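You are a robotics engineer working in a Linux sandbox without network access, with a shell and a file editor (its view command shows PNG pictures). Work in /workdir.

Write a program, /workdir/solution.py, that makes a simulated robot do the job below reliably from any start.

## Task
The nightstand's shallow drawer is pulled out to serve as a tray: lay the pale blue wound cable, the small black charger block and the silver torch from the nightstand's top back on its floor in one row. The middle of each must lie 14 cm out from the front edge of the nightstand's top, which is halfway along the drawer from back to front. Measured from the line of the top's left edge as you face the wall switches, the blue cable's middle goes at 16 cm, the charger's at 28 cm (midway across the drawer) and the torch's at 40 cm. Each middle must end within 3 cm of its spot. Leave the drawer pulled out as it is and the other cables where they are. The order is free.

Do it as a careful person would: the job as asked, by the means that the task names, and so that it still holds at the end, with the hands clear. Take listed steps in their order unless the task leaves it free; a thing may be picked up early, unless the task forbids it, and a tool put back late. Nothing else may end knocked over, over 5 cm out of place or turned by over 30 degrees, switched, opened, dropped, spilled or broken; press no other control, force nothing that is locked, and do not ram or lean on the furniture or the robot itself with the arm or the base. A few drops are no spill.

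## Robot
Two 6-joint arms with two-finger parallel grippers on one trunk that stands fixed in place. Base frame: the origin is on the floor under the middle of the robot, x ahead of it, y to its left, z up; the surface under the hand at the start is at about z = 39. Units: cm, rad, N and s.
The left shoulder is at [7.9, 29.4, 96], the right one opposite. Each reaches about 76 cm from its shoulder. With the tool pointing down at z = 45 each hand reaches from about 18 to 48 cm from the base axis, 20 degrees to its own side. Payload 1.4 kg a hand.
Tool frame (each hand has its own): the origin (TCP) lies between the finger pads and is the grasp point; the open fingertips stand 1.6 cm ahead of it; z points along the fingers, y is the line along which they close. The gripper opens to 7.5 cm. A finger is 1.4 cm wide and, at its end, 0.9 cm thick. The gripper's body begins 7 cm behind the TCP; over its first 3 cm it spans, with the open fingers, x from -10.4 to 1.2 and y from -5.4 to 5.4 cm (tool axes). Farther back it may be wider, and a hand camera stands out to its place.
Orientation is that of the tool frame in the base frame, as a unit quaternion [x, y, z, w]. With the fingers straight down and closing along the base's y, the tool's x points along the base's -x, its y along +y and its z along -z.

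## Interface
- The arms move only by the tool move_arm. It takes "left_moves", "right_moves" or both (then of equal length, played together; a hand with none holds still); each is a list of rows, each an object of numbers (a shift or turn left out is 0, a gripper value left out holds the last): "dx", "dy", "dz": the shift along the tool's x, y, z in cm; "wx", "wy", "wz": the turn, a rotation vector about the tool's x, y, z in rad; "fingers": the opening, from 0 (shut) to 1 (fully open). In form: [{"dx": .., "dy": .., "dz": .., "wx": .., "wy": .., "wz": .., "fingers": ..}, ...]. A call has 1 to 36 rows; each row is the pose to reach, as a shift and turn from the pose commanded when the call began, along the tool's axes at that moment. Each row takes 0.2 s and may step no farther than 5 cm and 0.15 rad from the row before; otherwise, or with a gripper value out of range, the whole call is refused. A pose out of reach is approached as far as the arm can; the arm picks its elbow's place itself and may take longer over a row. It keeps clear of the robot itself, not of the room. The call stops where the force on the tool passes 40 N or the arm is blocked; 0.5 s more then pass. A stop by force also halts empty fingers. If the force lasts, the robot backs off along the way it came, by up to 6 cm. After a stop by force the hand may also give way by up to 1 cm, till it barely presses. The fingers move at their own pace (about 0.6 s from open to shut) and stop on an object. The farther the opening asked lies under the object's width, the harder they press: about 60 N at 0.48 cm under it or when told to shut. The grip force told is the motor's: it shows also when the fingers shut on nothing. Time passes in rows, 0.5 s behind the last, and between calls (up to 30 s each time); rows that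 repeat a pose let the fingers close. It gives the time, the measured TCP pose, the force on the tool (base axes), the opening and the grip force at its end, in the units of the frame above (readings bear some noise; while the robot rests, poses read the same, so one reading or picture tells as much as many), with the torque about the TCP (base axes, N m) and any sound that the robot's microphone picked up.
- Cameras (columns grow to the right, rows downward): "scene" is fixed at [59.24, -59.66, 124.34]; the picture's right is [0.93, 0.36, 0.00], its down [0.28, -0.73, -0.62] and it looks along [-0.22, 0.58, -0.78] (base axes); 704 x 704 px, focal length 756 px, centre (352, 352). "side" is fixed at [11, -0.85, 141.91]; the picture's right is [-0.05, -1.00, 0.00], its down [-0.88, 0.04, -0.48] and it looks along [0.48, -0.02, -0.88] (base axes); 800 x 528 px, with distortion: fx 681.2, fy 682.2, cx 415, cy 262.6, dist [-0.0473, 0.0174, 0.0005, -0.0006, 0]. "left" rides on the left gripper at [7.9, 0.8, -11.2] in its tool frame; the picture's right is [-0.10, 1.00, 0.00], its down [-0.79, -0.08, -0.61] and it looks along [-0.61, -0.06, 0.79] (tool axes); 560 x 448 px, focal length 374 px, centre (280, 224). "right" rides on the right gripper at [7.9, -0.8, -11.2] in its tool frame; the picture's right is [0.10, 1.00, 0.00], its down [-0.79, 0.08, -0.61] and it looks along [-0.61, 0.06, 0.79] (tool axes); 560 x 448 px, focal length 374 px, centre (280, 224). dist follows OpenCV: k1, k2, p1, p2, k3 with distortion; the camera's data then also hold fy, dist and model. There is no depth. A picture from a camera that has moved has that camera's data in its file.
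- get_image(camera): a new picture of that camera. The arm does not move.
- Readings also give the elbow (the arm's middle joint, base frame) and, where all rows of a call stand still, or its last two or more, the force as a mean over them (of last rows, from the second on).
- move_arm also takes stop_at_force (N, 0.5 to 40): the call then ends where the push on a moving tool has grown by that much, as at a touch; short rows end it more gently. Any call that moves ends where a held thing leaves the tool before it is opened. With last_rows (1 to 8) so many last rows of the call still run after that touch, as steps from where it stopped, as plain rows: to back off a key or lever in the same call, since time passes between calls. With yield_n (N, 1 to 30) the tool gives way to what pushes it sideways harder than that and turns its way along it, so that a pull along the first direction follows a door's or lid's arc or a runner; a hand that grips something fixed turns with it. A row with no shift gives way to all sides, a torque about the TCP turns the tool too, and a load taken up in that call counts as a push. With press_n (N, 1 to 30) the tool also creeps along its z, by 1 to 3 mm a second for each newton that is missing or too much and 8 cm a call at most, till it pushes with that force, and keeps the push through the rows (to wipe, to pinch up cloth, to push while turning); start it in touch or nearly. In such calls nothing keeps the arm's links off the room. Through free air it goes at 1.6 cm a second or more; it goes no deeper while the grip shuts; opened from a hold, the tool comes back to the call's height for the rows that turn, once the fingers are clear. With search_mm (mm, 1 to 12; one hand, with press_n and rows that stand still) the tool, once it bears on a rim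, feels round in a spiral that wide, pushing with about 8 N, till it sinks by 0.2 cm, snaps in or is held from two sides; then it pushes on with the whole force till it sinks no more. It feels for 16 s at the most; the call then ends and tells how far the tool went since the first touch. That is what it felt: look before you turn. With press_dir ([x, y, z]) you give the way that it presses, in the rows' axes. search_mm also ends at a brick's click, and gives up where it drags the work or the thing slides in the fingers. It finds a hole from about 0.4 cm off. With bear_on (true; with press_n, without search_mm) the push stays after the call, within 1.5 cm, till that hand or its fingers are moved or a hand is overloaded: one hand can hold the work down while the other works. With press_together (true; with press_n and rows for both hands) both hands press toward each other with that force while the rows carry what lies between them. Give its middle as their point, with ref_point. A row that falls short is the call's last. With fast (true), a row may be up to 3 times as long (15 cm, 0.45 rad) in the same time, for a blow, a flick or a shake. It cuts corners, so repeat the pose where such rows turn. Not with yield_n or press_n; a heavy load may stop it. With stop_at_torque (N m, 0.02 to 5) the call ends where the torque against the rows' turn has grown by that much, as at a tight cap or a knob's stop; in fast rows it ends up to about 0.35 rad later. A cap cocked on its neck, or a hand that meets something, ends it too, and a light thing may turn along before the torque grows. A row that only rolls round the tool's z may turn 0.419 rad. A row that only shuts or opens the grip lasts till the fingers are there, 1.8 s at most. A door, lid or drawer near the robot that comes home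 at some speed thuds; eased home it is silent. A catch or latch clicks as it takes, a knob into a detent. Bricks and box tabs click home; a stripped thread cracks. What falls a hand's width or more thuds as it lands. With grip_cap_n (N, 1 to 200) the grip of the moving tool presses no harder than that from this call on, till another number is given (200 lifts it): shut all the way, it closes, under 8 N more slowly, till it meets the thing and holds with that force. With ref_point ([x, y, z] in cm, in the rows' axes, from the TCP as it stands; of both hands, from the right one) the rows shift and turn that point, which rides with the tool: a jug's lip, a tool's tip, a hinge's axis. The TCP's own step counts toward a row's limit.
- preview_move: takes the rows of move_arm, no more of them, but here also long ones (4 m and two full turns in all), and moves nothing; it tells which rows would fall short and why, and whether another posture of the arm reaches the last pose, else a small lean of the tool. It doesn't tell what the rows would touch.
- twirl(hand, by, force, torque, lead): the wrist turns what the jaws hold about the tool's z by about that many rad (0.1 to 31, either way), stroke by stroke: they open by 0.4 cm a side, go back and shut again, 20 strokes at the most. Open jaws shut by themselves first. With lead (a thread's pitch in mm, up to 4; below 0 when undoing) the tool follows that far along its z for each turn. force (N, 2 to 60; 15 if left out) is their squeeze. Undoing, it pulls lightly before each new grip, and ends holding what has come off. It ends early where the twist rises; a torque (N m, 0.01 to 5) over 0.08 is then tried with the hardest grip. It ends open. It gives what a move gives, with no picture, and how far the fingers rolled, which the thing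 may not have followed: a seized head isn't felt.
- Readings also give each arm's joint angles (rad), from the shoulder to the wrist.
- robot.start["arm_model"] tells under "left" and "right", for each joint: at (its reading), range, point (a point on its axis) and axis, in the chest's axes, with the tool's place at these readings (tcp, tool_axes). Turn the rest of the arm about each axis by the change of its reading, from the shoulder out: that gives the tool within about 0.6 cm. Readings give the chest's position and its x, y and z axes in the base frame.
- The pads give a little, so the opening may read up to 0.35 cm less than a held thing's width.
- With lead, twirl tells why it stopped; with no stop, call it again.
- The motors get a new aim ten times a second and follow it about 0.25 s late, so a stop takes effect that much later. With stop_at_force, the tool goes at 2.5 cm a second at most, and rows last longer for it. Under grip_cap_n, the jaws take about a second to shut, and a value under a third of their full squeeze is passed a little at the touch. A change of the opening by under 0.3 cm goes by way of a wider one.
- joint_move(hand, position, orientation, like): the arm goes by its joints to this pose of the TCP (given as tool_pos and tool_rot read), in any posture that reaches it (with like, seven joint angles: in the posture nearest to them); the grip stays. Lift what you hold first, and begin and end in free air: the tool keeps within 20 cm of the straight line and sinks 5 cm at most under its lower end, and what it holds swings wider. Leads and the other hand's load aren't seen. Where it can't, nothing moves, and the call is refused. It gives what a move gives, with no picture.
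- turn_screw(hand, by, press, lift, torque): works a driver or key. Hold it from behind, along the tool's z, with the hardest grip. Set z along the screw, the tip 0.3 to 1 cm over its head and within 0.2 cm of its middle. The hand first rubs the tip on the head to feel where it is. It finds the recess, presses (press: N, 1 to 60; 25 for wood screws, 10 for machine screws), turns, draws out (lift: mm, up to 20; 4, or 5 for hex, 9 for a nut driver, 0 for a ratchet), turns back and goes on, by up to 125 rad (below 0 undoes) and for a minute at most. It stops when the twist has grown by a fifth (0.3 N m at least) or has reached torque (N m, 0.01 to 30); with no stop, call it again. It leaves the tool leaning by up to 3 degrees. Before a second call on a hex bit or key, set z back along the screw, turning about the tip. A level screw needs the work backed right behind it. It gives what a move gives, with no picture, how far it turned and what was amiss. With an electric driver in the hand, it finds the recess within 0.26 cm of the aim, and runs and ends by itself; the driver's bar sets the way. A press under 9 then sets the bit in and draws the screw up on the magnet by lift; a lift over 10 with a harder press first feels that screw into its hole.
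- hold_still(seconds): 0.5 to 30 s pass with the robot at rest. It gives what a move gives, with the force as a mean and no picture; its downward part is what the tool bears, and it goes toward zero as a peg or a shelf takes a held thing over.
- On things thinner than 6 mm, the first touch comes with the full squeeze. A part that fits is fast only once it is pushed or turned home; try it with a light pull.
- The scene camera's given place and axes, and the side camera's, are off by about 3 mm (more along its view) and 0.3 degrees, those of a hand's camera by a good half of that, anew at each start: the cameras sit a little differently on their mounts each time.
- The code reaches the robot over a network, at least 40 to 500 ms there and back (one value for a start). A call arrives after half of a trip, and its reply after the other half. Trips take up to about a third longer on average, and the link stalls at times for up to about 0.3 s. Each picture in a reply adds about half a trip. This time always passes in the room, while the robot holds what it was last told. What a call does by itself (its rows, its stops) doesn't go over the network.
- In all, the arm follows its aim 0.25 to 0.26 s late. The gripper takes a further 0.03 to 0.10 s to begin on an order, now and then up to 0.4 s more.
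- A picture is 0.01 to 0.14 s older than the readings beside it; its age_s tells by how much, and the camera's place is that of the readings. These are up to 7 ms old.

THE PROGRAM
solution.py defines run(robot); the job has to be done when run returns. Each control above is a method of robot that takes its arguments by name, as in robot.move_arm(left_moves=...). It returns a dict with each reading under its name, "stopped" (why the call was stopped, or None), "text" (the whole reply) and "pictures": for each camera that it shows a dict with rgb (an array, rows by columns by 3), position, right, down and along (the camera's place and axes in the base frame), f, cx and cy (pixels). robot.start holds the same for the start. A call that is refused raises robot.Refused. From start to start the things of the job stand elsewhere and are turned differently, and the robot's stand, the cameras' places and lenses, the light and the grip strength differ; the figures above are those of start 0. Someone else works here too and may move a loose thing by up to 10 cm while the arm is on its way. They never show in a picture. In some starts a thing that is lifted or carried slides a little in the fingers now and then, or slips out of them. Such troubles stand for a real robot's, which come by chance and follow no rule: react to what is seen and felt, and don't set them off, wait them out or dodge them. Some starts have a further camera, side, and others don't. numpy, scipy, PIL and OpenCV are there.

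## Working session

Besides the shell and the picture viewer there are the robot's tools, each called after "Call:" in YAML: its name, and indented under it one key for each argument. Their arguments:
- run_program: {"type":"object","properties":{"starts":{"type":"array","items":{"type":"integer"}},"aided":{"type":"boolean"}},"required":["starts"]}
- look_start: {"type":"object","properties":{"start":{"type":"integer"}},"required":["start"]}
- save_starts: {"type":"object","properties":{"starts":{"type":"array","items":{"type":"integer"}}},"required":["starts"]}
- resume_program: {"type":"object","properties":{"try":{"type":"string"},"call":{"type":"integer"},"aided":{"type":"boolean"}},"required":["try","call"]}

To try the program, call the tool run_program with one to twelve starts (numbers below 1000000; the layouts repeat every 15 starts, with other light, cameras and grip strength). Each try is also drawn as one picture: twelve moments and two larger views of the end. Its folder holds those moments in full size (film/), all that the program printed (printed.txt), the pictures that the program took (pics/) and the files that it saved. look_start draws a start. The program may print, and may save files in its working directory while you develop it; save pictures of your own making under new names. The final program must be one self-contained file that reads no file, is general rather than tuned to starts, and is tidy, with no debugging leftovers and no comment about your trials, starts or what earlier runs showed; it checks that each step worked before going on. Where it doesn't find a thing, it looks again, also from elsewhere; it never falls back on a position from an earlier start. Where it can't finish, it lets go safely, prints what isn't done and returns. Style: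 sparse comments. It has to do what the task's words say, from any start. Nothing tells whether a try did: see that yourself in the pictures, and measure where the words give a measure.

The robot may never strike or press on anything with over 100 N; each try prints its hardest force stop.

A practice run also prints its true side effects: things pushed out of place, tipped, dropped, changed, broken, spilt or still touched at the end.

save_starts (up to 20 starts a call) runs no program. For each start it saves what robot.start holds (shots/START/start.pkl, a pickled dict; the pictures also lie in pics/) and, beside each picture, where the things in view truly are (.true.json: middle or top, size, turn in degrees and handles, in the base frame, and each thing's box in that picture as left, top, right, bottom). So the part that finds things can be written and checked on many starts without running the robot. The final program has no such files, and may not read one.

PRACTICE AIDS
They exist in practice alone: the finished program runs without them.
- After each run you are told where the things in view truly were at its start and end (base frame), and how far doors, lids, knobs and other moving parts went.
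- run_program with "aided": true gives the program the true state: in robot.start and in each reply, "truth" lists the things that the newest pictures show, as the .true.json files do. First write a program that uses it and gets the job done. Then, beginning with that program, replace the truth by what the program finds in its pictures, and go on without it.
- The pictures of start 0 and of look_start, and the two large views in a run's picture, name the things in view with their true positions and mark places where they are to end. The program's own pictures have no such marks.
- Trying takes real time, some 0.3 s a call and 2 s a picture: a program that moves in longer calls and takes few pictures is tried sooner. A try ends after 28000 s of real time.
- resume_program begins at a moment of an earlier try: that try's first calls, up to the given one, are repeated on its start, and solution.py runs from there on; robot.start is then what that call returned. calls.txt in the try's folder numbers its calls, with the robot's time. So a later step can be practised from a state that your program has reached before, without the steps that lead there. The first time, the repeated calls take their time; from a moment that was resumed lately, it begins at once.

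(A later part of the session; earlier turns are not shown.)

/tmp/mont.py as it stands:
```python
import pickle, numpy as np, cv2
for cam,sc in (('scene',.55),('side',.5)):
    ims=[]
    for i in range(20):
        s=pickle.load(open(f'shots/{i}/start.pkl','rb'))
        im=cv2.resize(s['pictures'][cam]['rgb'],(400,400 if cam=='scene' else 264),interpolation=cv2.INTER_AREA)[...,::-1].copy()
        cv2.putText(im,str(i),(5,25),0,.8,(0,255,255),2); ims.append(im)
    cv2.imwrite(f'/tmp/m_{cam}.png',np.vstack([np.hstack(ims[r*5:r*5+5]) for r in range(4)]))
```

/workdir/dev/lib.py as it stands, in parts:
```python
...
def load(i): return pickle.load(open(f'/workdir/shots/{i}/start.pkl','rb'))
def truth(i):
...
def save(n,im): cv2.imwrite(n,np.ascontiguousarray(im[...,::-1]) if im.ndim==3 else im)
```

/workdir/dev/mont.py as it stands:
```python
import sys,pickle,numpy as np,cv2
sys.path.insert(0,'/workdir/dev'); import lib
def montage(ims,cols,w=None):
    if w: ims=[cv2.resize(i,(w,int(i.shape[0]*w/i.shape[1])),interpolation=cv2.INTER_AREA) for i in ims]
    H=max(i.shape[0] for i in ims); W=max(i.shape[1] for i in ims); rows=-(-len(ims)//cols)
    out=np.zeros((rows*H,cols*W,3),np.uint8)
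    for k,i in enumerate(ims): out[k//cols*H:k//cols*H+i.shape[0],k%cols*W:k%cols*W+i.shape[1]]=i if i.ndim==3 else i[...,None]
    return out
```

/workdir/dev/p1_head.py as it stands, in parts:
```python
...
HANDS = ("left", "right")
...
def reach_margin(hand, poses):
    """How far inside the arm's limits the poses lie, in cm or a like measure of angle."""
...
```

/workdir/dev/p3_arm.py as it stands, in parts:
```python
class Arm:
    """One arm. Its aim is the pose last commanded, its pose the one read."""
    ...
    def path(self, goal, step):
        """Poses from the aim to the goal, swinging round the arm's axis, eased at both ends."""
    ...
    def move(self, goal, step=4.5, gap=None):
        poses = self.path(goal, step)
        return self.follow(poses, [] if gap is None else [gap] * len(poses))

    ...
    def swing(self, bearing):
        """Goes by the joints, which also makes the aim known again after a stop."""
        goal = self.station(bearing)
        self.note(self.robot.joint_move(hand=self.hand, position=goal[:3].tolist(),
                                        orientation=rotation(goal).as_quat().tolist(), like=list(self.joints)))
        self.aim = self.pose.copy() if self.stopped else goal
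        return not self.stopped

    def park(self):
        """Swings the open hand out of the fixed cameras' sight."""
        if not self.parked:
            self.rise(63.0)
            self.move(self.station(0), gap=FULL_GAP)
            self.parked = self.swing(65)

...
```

```bash
cd /workdir; python -c "
import sys,os; sys.path.insert(0,'dev')
from mont import *
np.set_printoptions(precision=1,suppress=True)
ims=[]
for s in sorted(map(int,os.listdir('shots'))):
    S=lib.load(s); T=lib.truth(s); e=np.array([T['floor']['top'][0]+14,T['floor']['top'][1],0]) if 'floor' in T else np.zeros(3)
    P=S['pictures']
    print(s,s%15,e[:2],'scene',np.array(P['scene']['position'])-e,round(P['scene']['f']),'side',np.array(P['side']['position'])-e,round(P['side']['f']),[k for k in ('blue','charger','torch') if k not in T], np.array(T['torch']['centre'])-e, np.array(T['blue']['centre'])-e)
    if s>=1000: ims.append(P['scene']['rgb'])
lib.save('/tmp/a.png',lib.gam(montage(ims[:20],5,400),.8)); lib.save('/tmp/b.png',lib.gam(montage(ims[20:],5,400),.8))
"
```

```text
0 0 [47. -5.] scene [ 12.2 -54.7 124.3] 756 side [-36.    4.2 141.9] 681 [] [ 17.  -19.7  54.2] [ 6.5 14.7 52.9]
1 1 [47.  0.] scene [ 13.7 -71.7 106.2] 717 side [ 12.    8.2 146.1] 684 [] [ 16.4 -23.1  54.2] [ 3.1 16.4 52.9]
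2 2 [47.   5.1] scene [ -5.8 -65.1 121.8] 622 side [ 13.   -0.3 147.1] 638 [] [ 18.5 -24.5  54.2] [ 5.8 16.4 52.9]
3 3 [47.  0.] scene [ 15.  -75.2 108.9] 666 side [ 22.9 -23.6 144.3] 459 [] [ 22.7 -25.2  54.2] [ 3.9 16.3 52.9]
4 4 [52.  0.] scene [-10.1 -70.2 106.9] 655 side [-15.9   6.1 145.3] 534 [] [ 13.3 -18.3  54.2] [ 6.  19.9 52.9]
5 5 [47.  5.] scene [ 17.  -65.1 117. ] 746 side [ 22.2  -2.1 144.5] 635 [] [ 18.4 -24.4  54.2] [ 6.7 15.5 52.9]
6 6 [52. -5.] scene [  2.6 -64.4 121.3] 716 side [  0.3   4.1 148.2] 637 [] [ 15.4 -25.6  54.2] [ 6.7 17.4 52.9]
7 7 [52.  0.] scene [-14.4 -69.3 111.9] 640 side [ 24.7   2.  141.1] 670 [] [ 14.8 -22.   54.2] [ 6.  15.1 52.9]
8 8 [47.  5.] scene [ 20.3 -46.  129.1] 818 side [ 10.5  13.9 146.1] 631 [] [ 17.1 -21.   54.2] [ 6.4 17.2 52.9]
9 9 [52.  5.] scene [-16.4  81.8 147.1] 967 side [-22.6  -4.9 144.2] 510 [] [ 10.3 -16.5  54.2] [ 6.7 15.9 52.9]
10 10 [52.  0.] scene [ 18.9 -61.4 121.3] 796 side [ 19.2   7.2 145.2] 651 [] [ 17.7 -26.1  54.2] [ 5.4 19.6 52.9]
11 11 [47. -5.] scene [  2.9  64.8 115.6] 732 side [  3.5   2.8 147.3] 669 [] [ 14.7 -24.4  54.2] [ 6.2 15.8 52.9]
12 12 [52.  5.] scene [-15.6 -90.3 142.1] 961 side [-17.6 -12.9 146.2] 485 [] [ 15.6 -22.1  54.2] [ 6.6 17.3 52.9]
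13 13 [52. -5.] scene [-19.9 -49.  131.1] 619 side [ 20.  -26.4 176.7] 667 [] [ 17.  -20.8  54.2] [ 3.1 19.6 52.9]
14 14 [57.  0.] scene [ 18.5 -61.1 113.5] 828 side [ -7.  -16.1 145.1] 542 [] [ 10.7 -22.6  54.2] [ 3.5 15.8 52.9]
15 0 [47.  -4.9] scene [ -6.9  68.6 112.2] 748 side [ 14.4  -3.1 144.5] 570 [] [ 17.  -19.8  54.2] [ 6.5 14.6 52.9]
16 1 [47.  0.] scene [ 10.8 -73.4 104.8] 696 side [  7.5 -12.7 146.3] 477 [] [ 16.4 -23.1  54.2] [ 3.1 16.4 52.9]
17 2 [47.   5.1] scene [ 30.3  40.1 129.2] 940 side [ 18.5 -19.  143.9] 472 [] [ 18.5 -24.5  54.2] [ 5.8 16.4 52.9]
18 3 [47.  0.] scene [ 18.  -75.  107.8] 681 side [ -9.6   5.  150.8] 451 [] [ 22.7 -25.2  54.2] [ 3.9 16.3 52.9]
19 4 [52.   0.1] scene [ 18.3 -58.5 115.2] 828 side [ 31.3 -10.8 215.3] 684 [] [ 13.3 -18.4  54.2] [ 6.  19.9 52.9]
1000 10 [52.  0.] scene [ 15.7 -60.  123.9] 804 side [ 20.9  -6.2 181.4] 684 [] [ 17.7 -26.1  54.2] [ 5.4 19.6 52.9]
1001 11 [47.  -4.9] scene [-28.9 -64.9 116.4] 793 side [ 10.9  -3.6 146.1] 652 [] [ 14.7 -24.5  54.2] [ 6.2 15.7 52.9]
1002 12 [52.  5.] scene [-11.5 -89.8 142.9] 964 side [ 16.9  -8.3 143.8] 524 [] [ 15.6 -22.1  54.2] [ 6.6 17.3 52.9]
1003 13 [52. -5.] scene [ 19.3 -92.  135.4] 967 side [ 13.4  20.9 142.7] 673 [] [ 17.  -20.8  54.2] [ 3.1 19.6 52.9]
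1004 14 [57.   0.1] scene [ 23.3 -39.5 129.2] 761 side [ 19.8 -24.1 217. ] 684 [] [ 10.7 -22.7  54.2] [ 3.5 15.7 52.9]
1005 0 [47.  -4.9] scene [ 19.1  63.4 112.2] 682 side [ 14.1 -11.  143.9] 473 [] [ 17.  -19.8  54.2] [ 6.5 14.6 52.9]
1006 1 [47.  0.] scene [  4.1 -75.5 103.4] 657 side [ 18.7   6.2 144.1] 684 [] [ 16.4 -23.1  54.2] [ 3.1 16.4 52.9]
1007 2 [47.  5.] scene [ 19.3 -64.1 117.2] 771 side [  4.   -2.  148.7] 652 [] [ 18.5 -24.4  54.2] [ 5.8 16.5 52.9]
1008 3 [47.  0.] scene [-14.7  52.9 131.5] 830 side [ 22.8  -3.  147.1] 604 [] [ 22.7 -25.2  54.2] [ 3.9 16.3 52.9]
1009 4 [52.  0.] scene [ -5.9 -71.6 104.5] 657 side [ 17.2  -9.  141.2] 498 [] [ 13.3 -18.3  54.2] [ 6.  19.9 52.9]
1010 5 [47.   5.1] scene [ 20.1  57.6 120.1] 698 side [-11.  -11.1 148.6] 684 [] [ 18.4 -24.5  54.2] [ 6.7 15.5 52.9]
1011 6 [52. -5.] scene [ 14.2 -69.7 111.5] 791 side [ 14.  -18.2 144.4] 469 [] [ 15.4 -25.6  54.2] [ 6.7 17.4 52.9]
1012 7 [52.  0.] scene [-34.5 -65.9 109.8] 829 side [ -6.1  -8.3 147.2] 527 [] [ 14.8 -22.   54.2] [ 6.  15.1 52.9]
1013 8 [47.   5.1] scene [-10.7  74.  104. ] 801 side [ 15.1   3.8 144.8] 625 [] [ 17.1 -21.1  54.2] [ 6.4 17.1 52.9]
1014 9 [52.  5.] scene [ 17.5 -43.3 127.4] 860 side [ 27.2 -38.4 210.9] 684 [] [ 10.3 -16.5  54.2] [ 6.7 15.9 52.9]
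1015 10 [52.  0.] scene [ 18.2  75.3 153.4] 966 side [ -1.3 -14.6 148.6] 432 [] [ 17.7 -26.1  54.2] [ 5.4 19.6 52.9]
1016 11 [47. -5.] scene [ -7.  -54.  130.2] 876 side [ 13.5   2.  145.4] 655 [] [ 14.7 -24.4  54.2] [ 6.2 15.8 52.9]
1017 12 [52.  5.] scene [ -12.9 -101.9  127. ] 942 side [ 11.8 -16.1 144. ] 489 [] [ 15.6 -22.1  54.2] [ 6.6 17.3 52.9]
1018 13 [52. -5.] scene [  -6.4 -103.3  124.1] 942 side [ 13.   -3.1 145.4] 555 [] [ 17.  -20.8  54.2] [ 3.1 19.6 52.9]
1019 14 [57.  0.] scene [ 18.2 -64.  109.9] 847 side [ 27.9  -8.8 175.1] 684 [] [ 10.7 -22.6  54.2] [ 3.5 15.8 52.9]
731000 5 [47.  5.] scene [  6.6 -73.6 109.3] 655 side [-23.9   8.2 146.8] 449 [] [ 18.4 -24.4  54.2] [ 6.7 15.5 52.9]
731001 6 [52. -5.] scene [-19.3 -72.7 110.4] 642 side [ 18.   27.1 177.3] 684 [] [ 15.4 -25.6  54.2] [ 6.7 17.4 52.9]
731002 7 [52.  0.] scene [-24.9 -97.3 131.2] 957 side [ 20.  -13.9 141.7] 497 [] [ 14.8 -22.   54.2] [ 6.  15.1 52.9]
731003 8 [47.   5.1] scene [-14.8  73.4 104.6] 819 side [-17.9 -14.2 145.9] 684 [] [ 17.1 -21.1  54.2] [ 6.4 17.1 52.9]
731004 9 [52.  5.] scene [ 31.7  38.9 122.5] 967 side [-22.9   5.4 144.1] 473 [] [ 10.3 -16.5  54.2] [ 6.7 15.9 52.9]
731005 10 [52.  0.] scene [-26.1  67.3 110.9] 852 side [  8.5   1.1 148.2] 631 [] [ 17.7 -26.1  54.2] [ 5.4 19.6 52.9]
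731006 11 [47. -5.] scene [ 11.6 -68.8 111.8] 775 side [ 23.4   0.2 142.2] 676 [] [ 14.7 -24.4  54.2] [ 6.2 15.8 52.9]
731007 12 [52.   5.1] scene [  3.6 -69.9 110.3] 664 side [  4.7   0.3 147.5] 618 [] [ 15.6 -22.2  54.2] [ 6.6 17.2 52.9]
731008 13 [52. -5.] scene [  4.5 -65.  116.5] 680 side [ -0.4   0.8 147.6] 664 [] [ 17.  -20.8  54.2] [ 3.1 19.6 52.9]
731009 14 [57.  0.] scene [ -1.4 -64.4 116.6] 731 side [ -2.1  -9.  145.8] 481 [] [ 10.7 -22.6  54.2] [ 3.5 15.8 52.9]
731010 0 [47. -5.] scene [  7.1 -72.9 103.2] 671 side [ 19.5  -1.8 143. ] 582 [] [ 17.  -19.7  54.2] [ 6.5 14.7 52.9]
731011 1 [47.  0.] scene [ -6.2  57.8 125.2] 760 side [ 21.2  -6.7 143.4] 558 [] [ 16.4 -23.1  54.2] [ 3.1 16.4 52.9]
731012 2 [47.  5.] scene [ 24.8 -52.5 125.7] 778 side [ 10.8   4.7 147.4] 657 [] [ 18.5 -24.4  54.2] [ 5.8 16.5 52.9]
731013 3 [47.  0.] scene [ -8.5 -78.9 106.4] 593 side [ 21.8  -6.7 147.3] 545 [] [ 22.7 -25.2  54.2] [ 3.9 16.3 52.9]
731014 4 [52.  0.] scene [ 30.  -29.9 129.8] 749 side [ 23.7  22.9 174.1] 684 [] [ 13.3 -18.3  54.2] [ 6.  19.9 52.9]
731015 5 [47.  5.] scene [  9.9  78.6 152.6] 967 side [ 21.6   0.1 144.7] 661 [] [ 18.4 -24.4  54.2] [ 6.7 15.5 52.9]
731016 6 [52. -5.] scene [ 25.2 -41.2 132. ] 696 side [ -4.3  10.  147.8] 677 [] [ 15.4 -25.6  54.2] [ 6.7 17.4 52.9]
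731017 7 [52.  0.] scene [-37.7 -57.8 117.8] 831 side [ 16.7   2.9 143.9] 651 [] [ 14.8 -22.   54.2] [ 6.  15.1 52.9]
731018 8 [47.  5.] scene [ 31.9 -38.  128.5] 724 side [-19.9   4.2 146.6] 545 [] [ 17.1 -21.   54.2] [ 6.4 17.2 52.9]
731019 9 [52.   5.1] scene [ 10.4 -51.5 124.1] 821 side [ -9.6  12.6 144.3] 684 [] [ 10.3 -16.6  54.2] [ 6.7 15.8 52.9]
```

View /tmp/a.png

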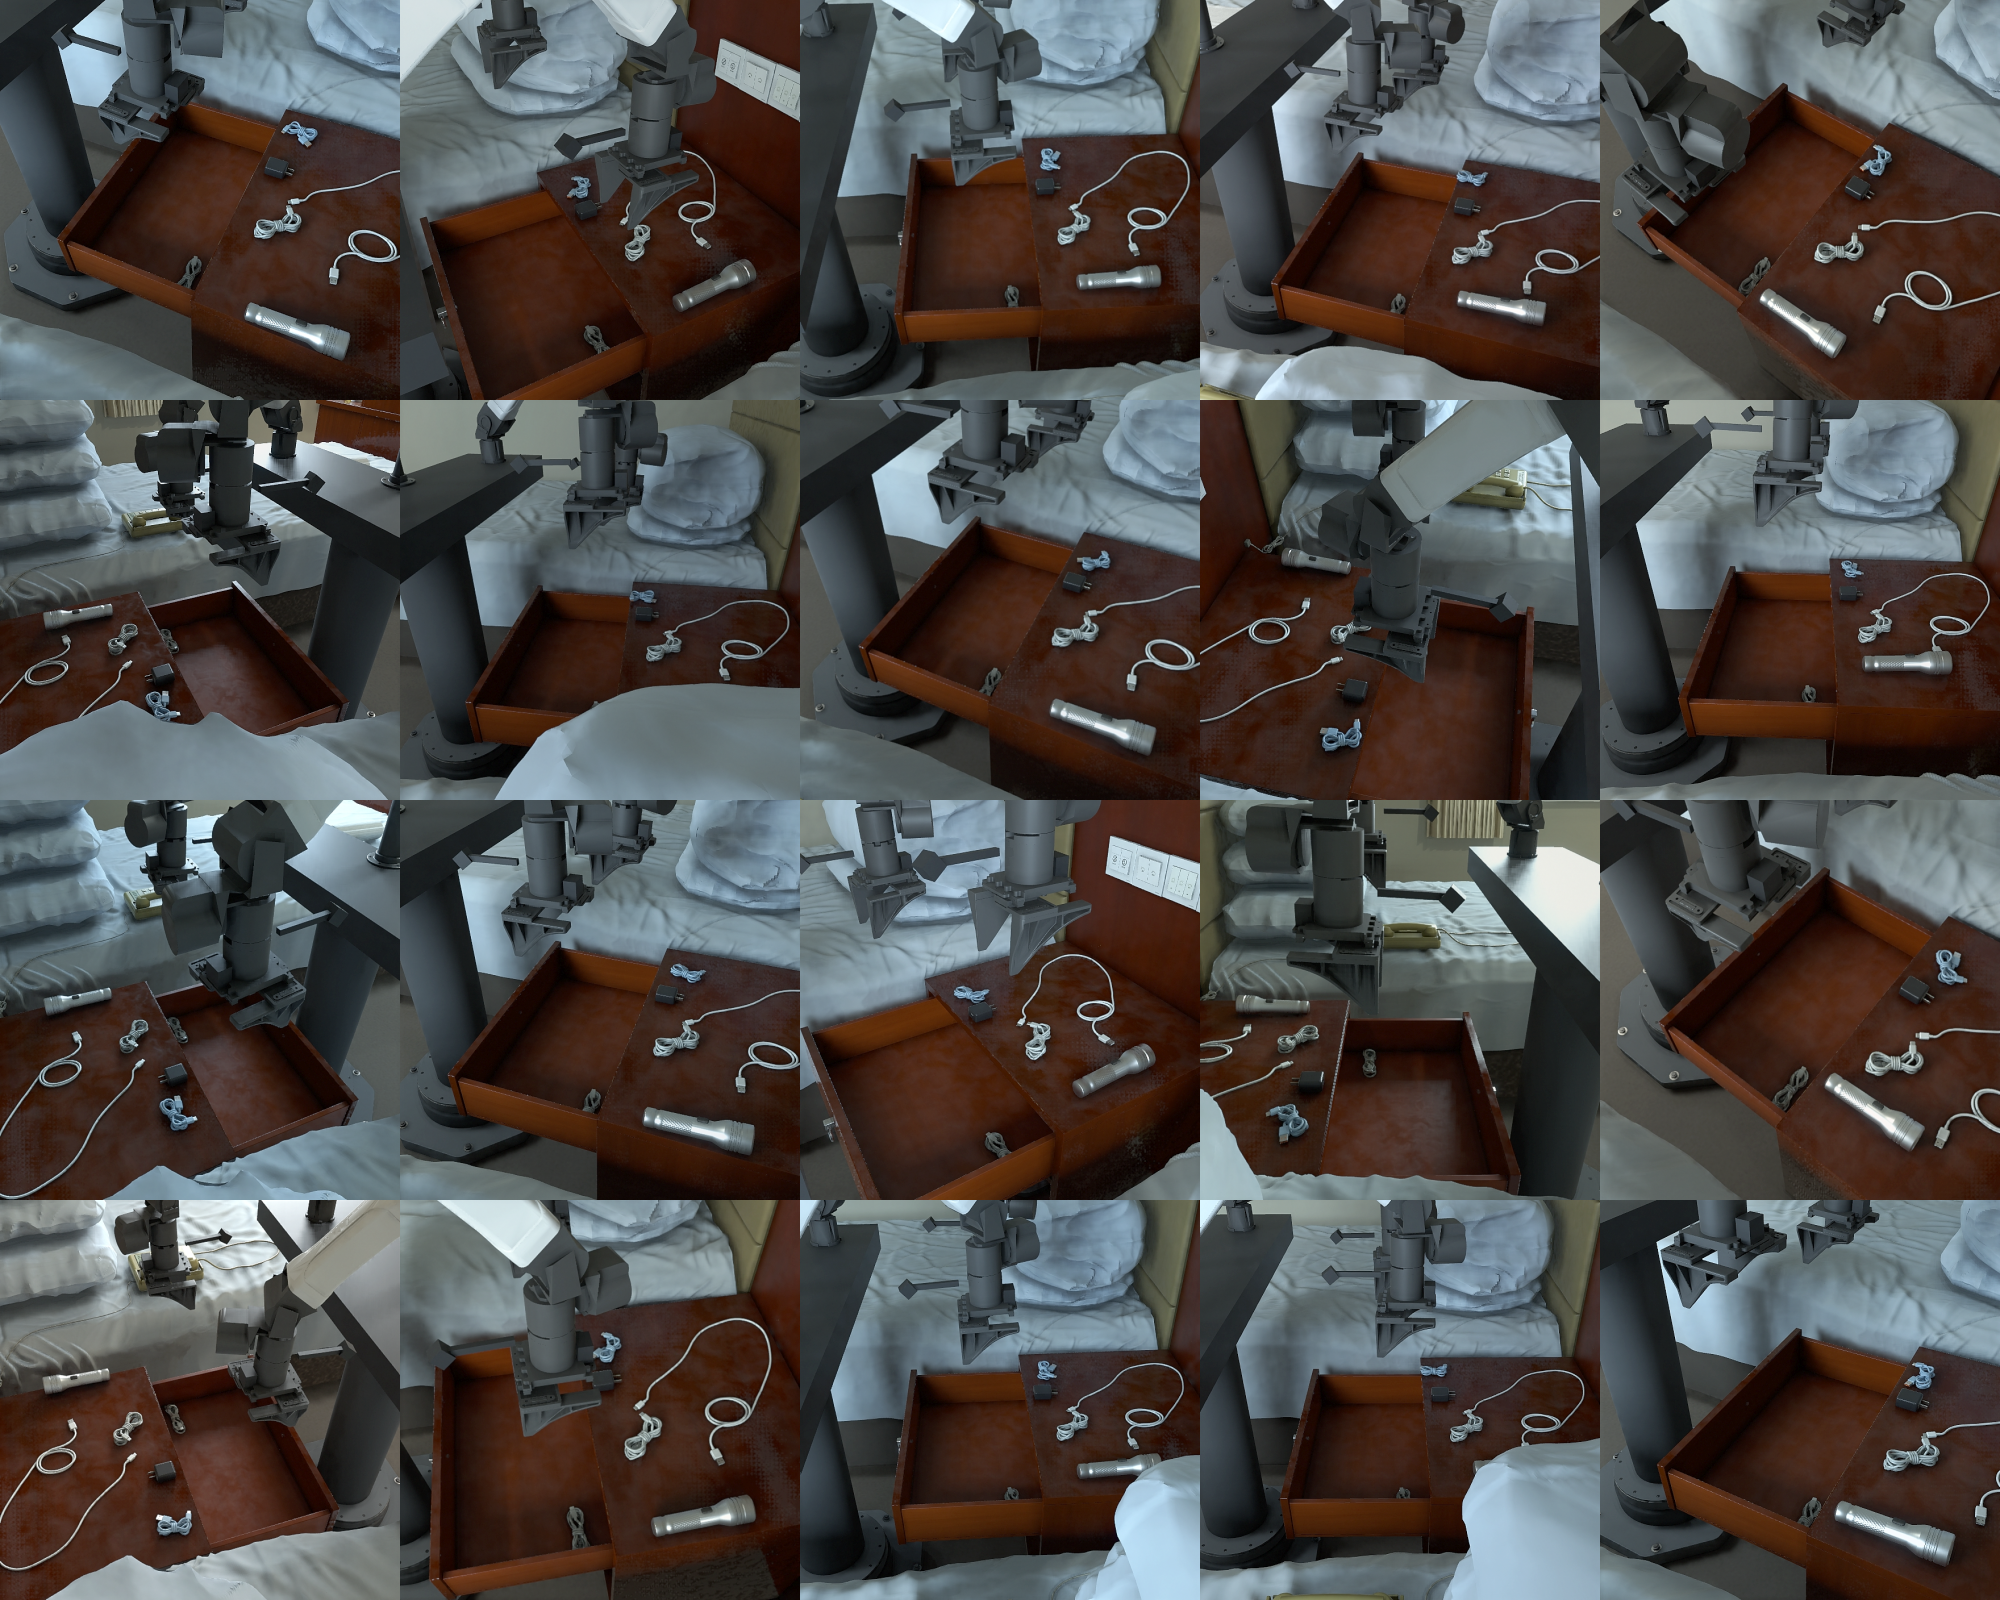

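```bash
cd /workdir; python -c "
import sys,os; sys.path.insert(0,'dev'); sys.path.insert(0,'.')
import lib, numpy as np
from solution import *
for s in (0,1,2,1000,1001,1002,731003,731004):
    S=lib.load(s)
    for h in HANDS:
        p=S['pictures'][h]; R=Rotation.from_quat(S[h+'_tool_rot'])
        print(s,h,R.inv().apply(np.array(p['position'])-S[h+'_tool_pos']),R.inv().apply(p['along']),p['f'],p['rgb'].shape,list(p))
for x in (35,40,45):
  for z in (83,88,95,100):
    print(x,z,[reach_margin('left',np.array([[x,y,z,0,t,0.]]))[0].round(1) for y in (7,17) for t in (-20,-10,15,25)])
"
cat > dev/collect_tail.py <<'E'
import pickle
DEBUG=False
def run(robot):
    arms = {h: Arm(robot, h) for h in HANDS}
    fl=[t for t in robot.start['truth'] if t['name']=='nightstand drawer' and 'top' in t][0]['top']
    log=[]
    def shot(cam, tag):
        r = robot.get_image(camera=cam)
        log.append(dict(cam=cam, tag=tag, pic=r['pictures'][cam], truth=r['truth'], poses={h: a.pose.copy() for h, a in arms.items()}))
    for a in arms.values(): a.park()
    for c in ('scene','side'): shot(c,'survey')
    for h,a in arms.items():
        a.swing(0)
        for tilt in (-10,18):
            a.move(np.r_[fl[0]+2,fl[1]+(12 if h=='left' else -12),88,0,tilt,0])
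            shot(h,'look')
        a.park()
    pickle.dump(log, open('log.pkl', 'wb'))
E
cat dev/p1_head.py dev/p3_arm.py dev/collect_tail.py > solution.py
```

```text
0 left [  7.91   0.75 -11.21] [-0.61 -0.06  0.79] 374.0 (448, 560, 3) ['position', 'right', 'down', 'along', 'f', 'cx', 'cy', 'age_s', 'rgb']
0 right [  7.85  -0.72 -11.31] [-0.61  0.06  0.79] 374.0 (448, 560, 3) ['position', 'right', 'down', 'along', 'f', 'cx', 'cy', 'age_s', 'rgb']
1 left [  7.88   0.77 -11.21] [-0.61 -0.06  0.79] 374.0 (448, 560, 3) ['position', 'right', 'down', 'along', 'f', 'cx', 'cy', 'age_s', 'rgb']
1 right [  7.94  -0.78 -11.34] [-0.61  0.06  0.79] 374.0 (448, 560, 3) ['position', 'right', 'down', 'along', 'f', 'cx', 'cy', 'age_s', 'rgb']
2 left [  7.88   0.76 -11.2 ] [-0.61 -0.06  0.79] 374.0 (448, 560, 3) ['position', 'right', 'down', 'along', 'f', 'cx', 'cy', 'age_s', 'rgb']
2 right [  7.9   -0.69 -11.29] [-0.61  0.06  0.79] 374.0 (448, 560, 3) ['position', 'right', 'down', 'along', 'f', 'cx', 'cy', 'age_s', 'rgb']
1000 left [  7.91   0.79 -11.2 ] [-0.61 -0.06  0.79] 374.0 (448, 560, 3) ['position', 'right', 'down', 'along', 'f', 'cx', 'cy', 'age_s', 'rgb']
1000 right [  7.84  -0.82 -11.28] [-0.61  0.06  0.79] 374.0 (448, 560, 3) ['position', 'right', 'down', 'along', 'f', 'cx', 'cy', 'age_s', 'rgb']
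1001 left [  7.91   0.76 -11.2 ] [-0.61 -0.06  0.79] 374.0 (448, 560, 3) ['position', 'right', 'down', 'along', 'f', 'cx', 'cy', 'age_s', 'rgb']
1001 right [  7.86  -0.84 -11.31] [-0.61  0.06  0.79] 374.0 (448, 560, 3) ['position', 'right', 'down', 'along', 'f', 'cx', 'cy', 'age_s', 'rgb']
1002 left [  7.91   0.79 -11.18] [-0.61 -0.06  0.79] 374.0 (448, 560, 3) ['position', 'right', 'down', 'along', 'f', 'cx', 'cy', 'age_s', 'rgb']
1002 right [  7.88  -0.82 -11.31] [-0.61  0.06  0.79] 374.0 (448, 560, 3) ['position', 'right', 'down', 'along', 'f', 'cx', 'cy', 'age_s', 'rgb']
731003 left [  7.92   0.81 -11.21] [-0.61 -0.06  0.79] 374.0 (448, 560, 3) ['position', 'right', 'down', 'along', 'f', 'cx', 'cy', 'age_s', 'rgb']
731003 right [  7.86  -0.76 -11.27] [-0.61  0.06  0.79] 374.0 (448, 560, 3) ['position', 'right', 'down', 'along', 'f', 'cx', 'cy', 'age_s', 'rgb']
731004 left [  7.9    0.75 -11.19] [-0.61 -0.06  0.79] 374.0 (448, 560, 3) ['position', 'right', 'down', 'along', 'f', 'cx', 'cy', 'age_s', 'rgb']
731004 right [  7.89  -0.82 -11.28] [-0.61  0.06  0.79] 374.0 (448, 560, 3) ['position', 'right', 'down', 'along', 'f', 'cx', 'cy', 'age_s', 'rgb']
35 83 [np.float64(2.0), np.float64(4.2), np.float64(9.2), np.float64(11.2), np.float64(3.1), np.float64(5.1), np.float64(10.3), np.float64(12.5)]
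35 88 [np.float64(0.4), np.float64(2.5), np.float64(7.4), np.float64(9.2), np.float64(1.5), np.float64(3.4), np.float64(8.3), np.float64(10.3)]
35 95 [np.float64(-2.4), np.float64(-0.1), np.float64(4.7), np.float64(6.5), np.float64(-1.0), np.float64(0.9), np.float64(5.5), np.float64(7.4)]
35 100 [np.float64(-6.1), np.float64(-2.5), np.float64(2.7), np.float64(4.6), np.float64(-3.1), np.float64(-1.2), np.float64(3.5), np.float64(5.4)]
40 83 [np.float64(-0.5), np.float64(2.5), np.float64(8.5), np.float64(10.8), np.float64(1.3), np.float64(3.8), np.float64(9.7), np.float64(12.1)]
40 88 [np.float64(-2.9), np.float64(0.8), np.float64(6.8), np.float64(9.0), np.float64(-0.3), np.float64(2.2), np.float64(7.9), np.float64(10.2)]
40 95 [np.float64(-5.0), np.float64(-2.7), np.float64(4.2), np.float64(6.4), np.float64(-3.2), np.float64(-0.5), np.float64(5.2), np.float64(7.4)]
40 100 [np.float64(-5.8), np.float64(-4.8), np.float64(2.1), np.float64(4.4), np.float64(-6.3), np.float64(-3.0), np.float64(3.2), np.float64(5.4)]
45 83 [np.float64(-3.6), np.float64(-1.5), np.float64(7.6), np.float64(10.2), np.float64(-2.8), np.float64(2.0), np.float64(8.9), np.float64(11.5)]
45 88 [np.float64(-4.6), np.float64(-2.4), np.float64(5.9), np.float64(8.4), np.float64(-3.9), np.float64(0.2), np.float64(7.2), np.float64(9.7)]
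45 95 [np.float64(-6.6), np.float64(-4.0), np.float64(3.1), np.float64(5.9), np.float64(-5.1), np.float64(-4.0), np.float64(4.5), np.float64(7.1)]
45 100 [np.float64(-8.5), np.float64(-6.2), np.float64(0.5), np.float64(3.7), np.float64(-6.0), np.float64(-4.9), np.float64(2.4), np.float64(5.1)]
```

```bash
cd /workdir; sed -i 's/a.move(np.r_\[fl\[0\]+2,fl\[1\]+(12 if h==.left. else -12),88,0,tilt,0\])/a.move(np.r_[35,(14 if h=="left" else -14),87,0,tilt,0])/' dev/collect_tail.py; grep -n "a.move" dev/collect_tail.py; cat dev/p1_head.py dev/p3_arm.py dev/collect_tail.py > solution.py
```

```text
15:            a.move(np.r_[35,(14 if h=="left" else -14),87,0,tilt,0])
```

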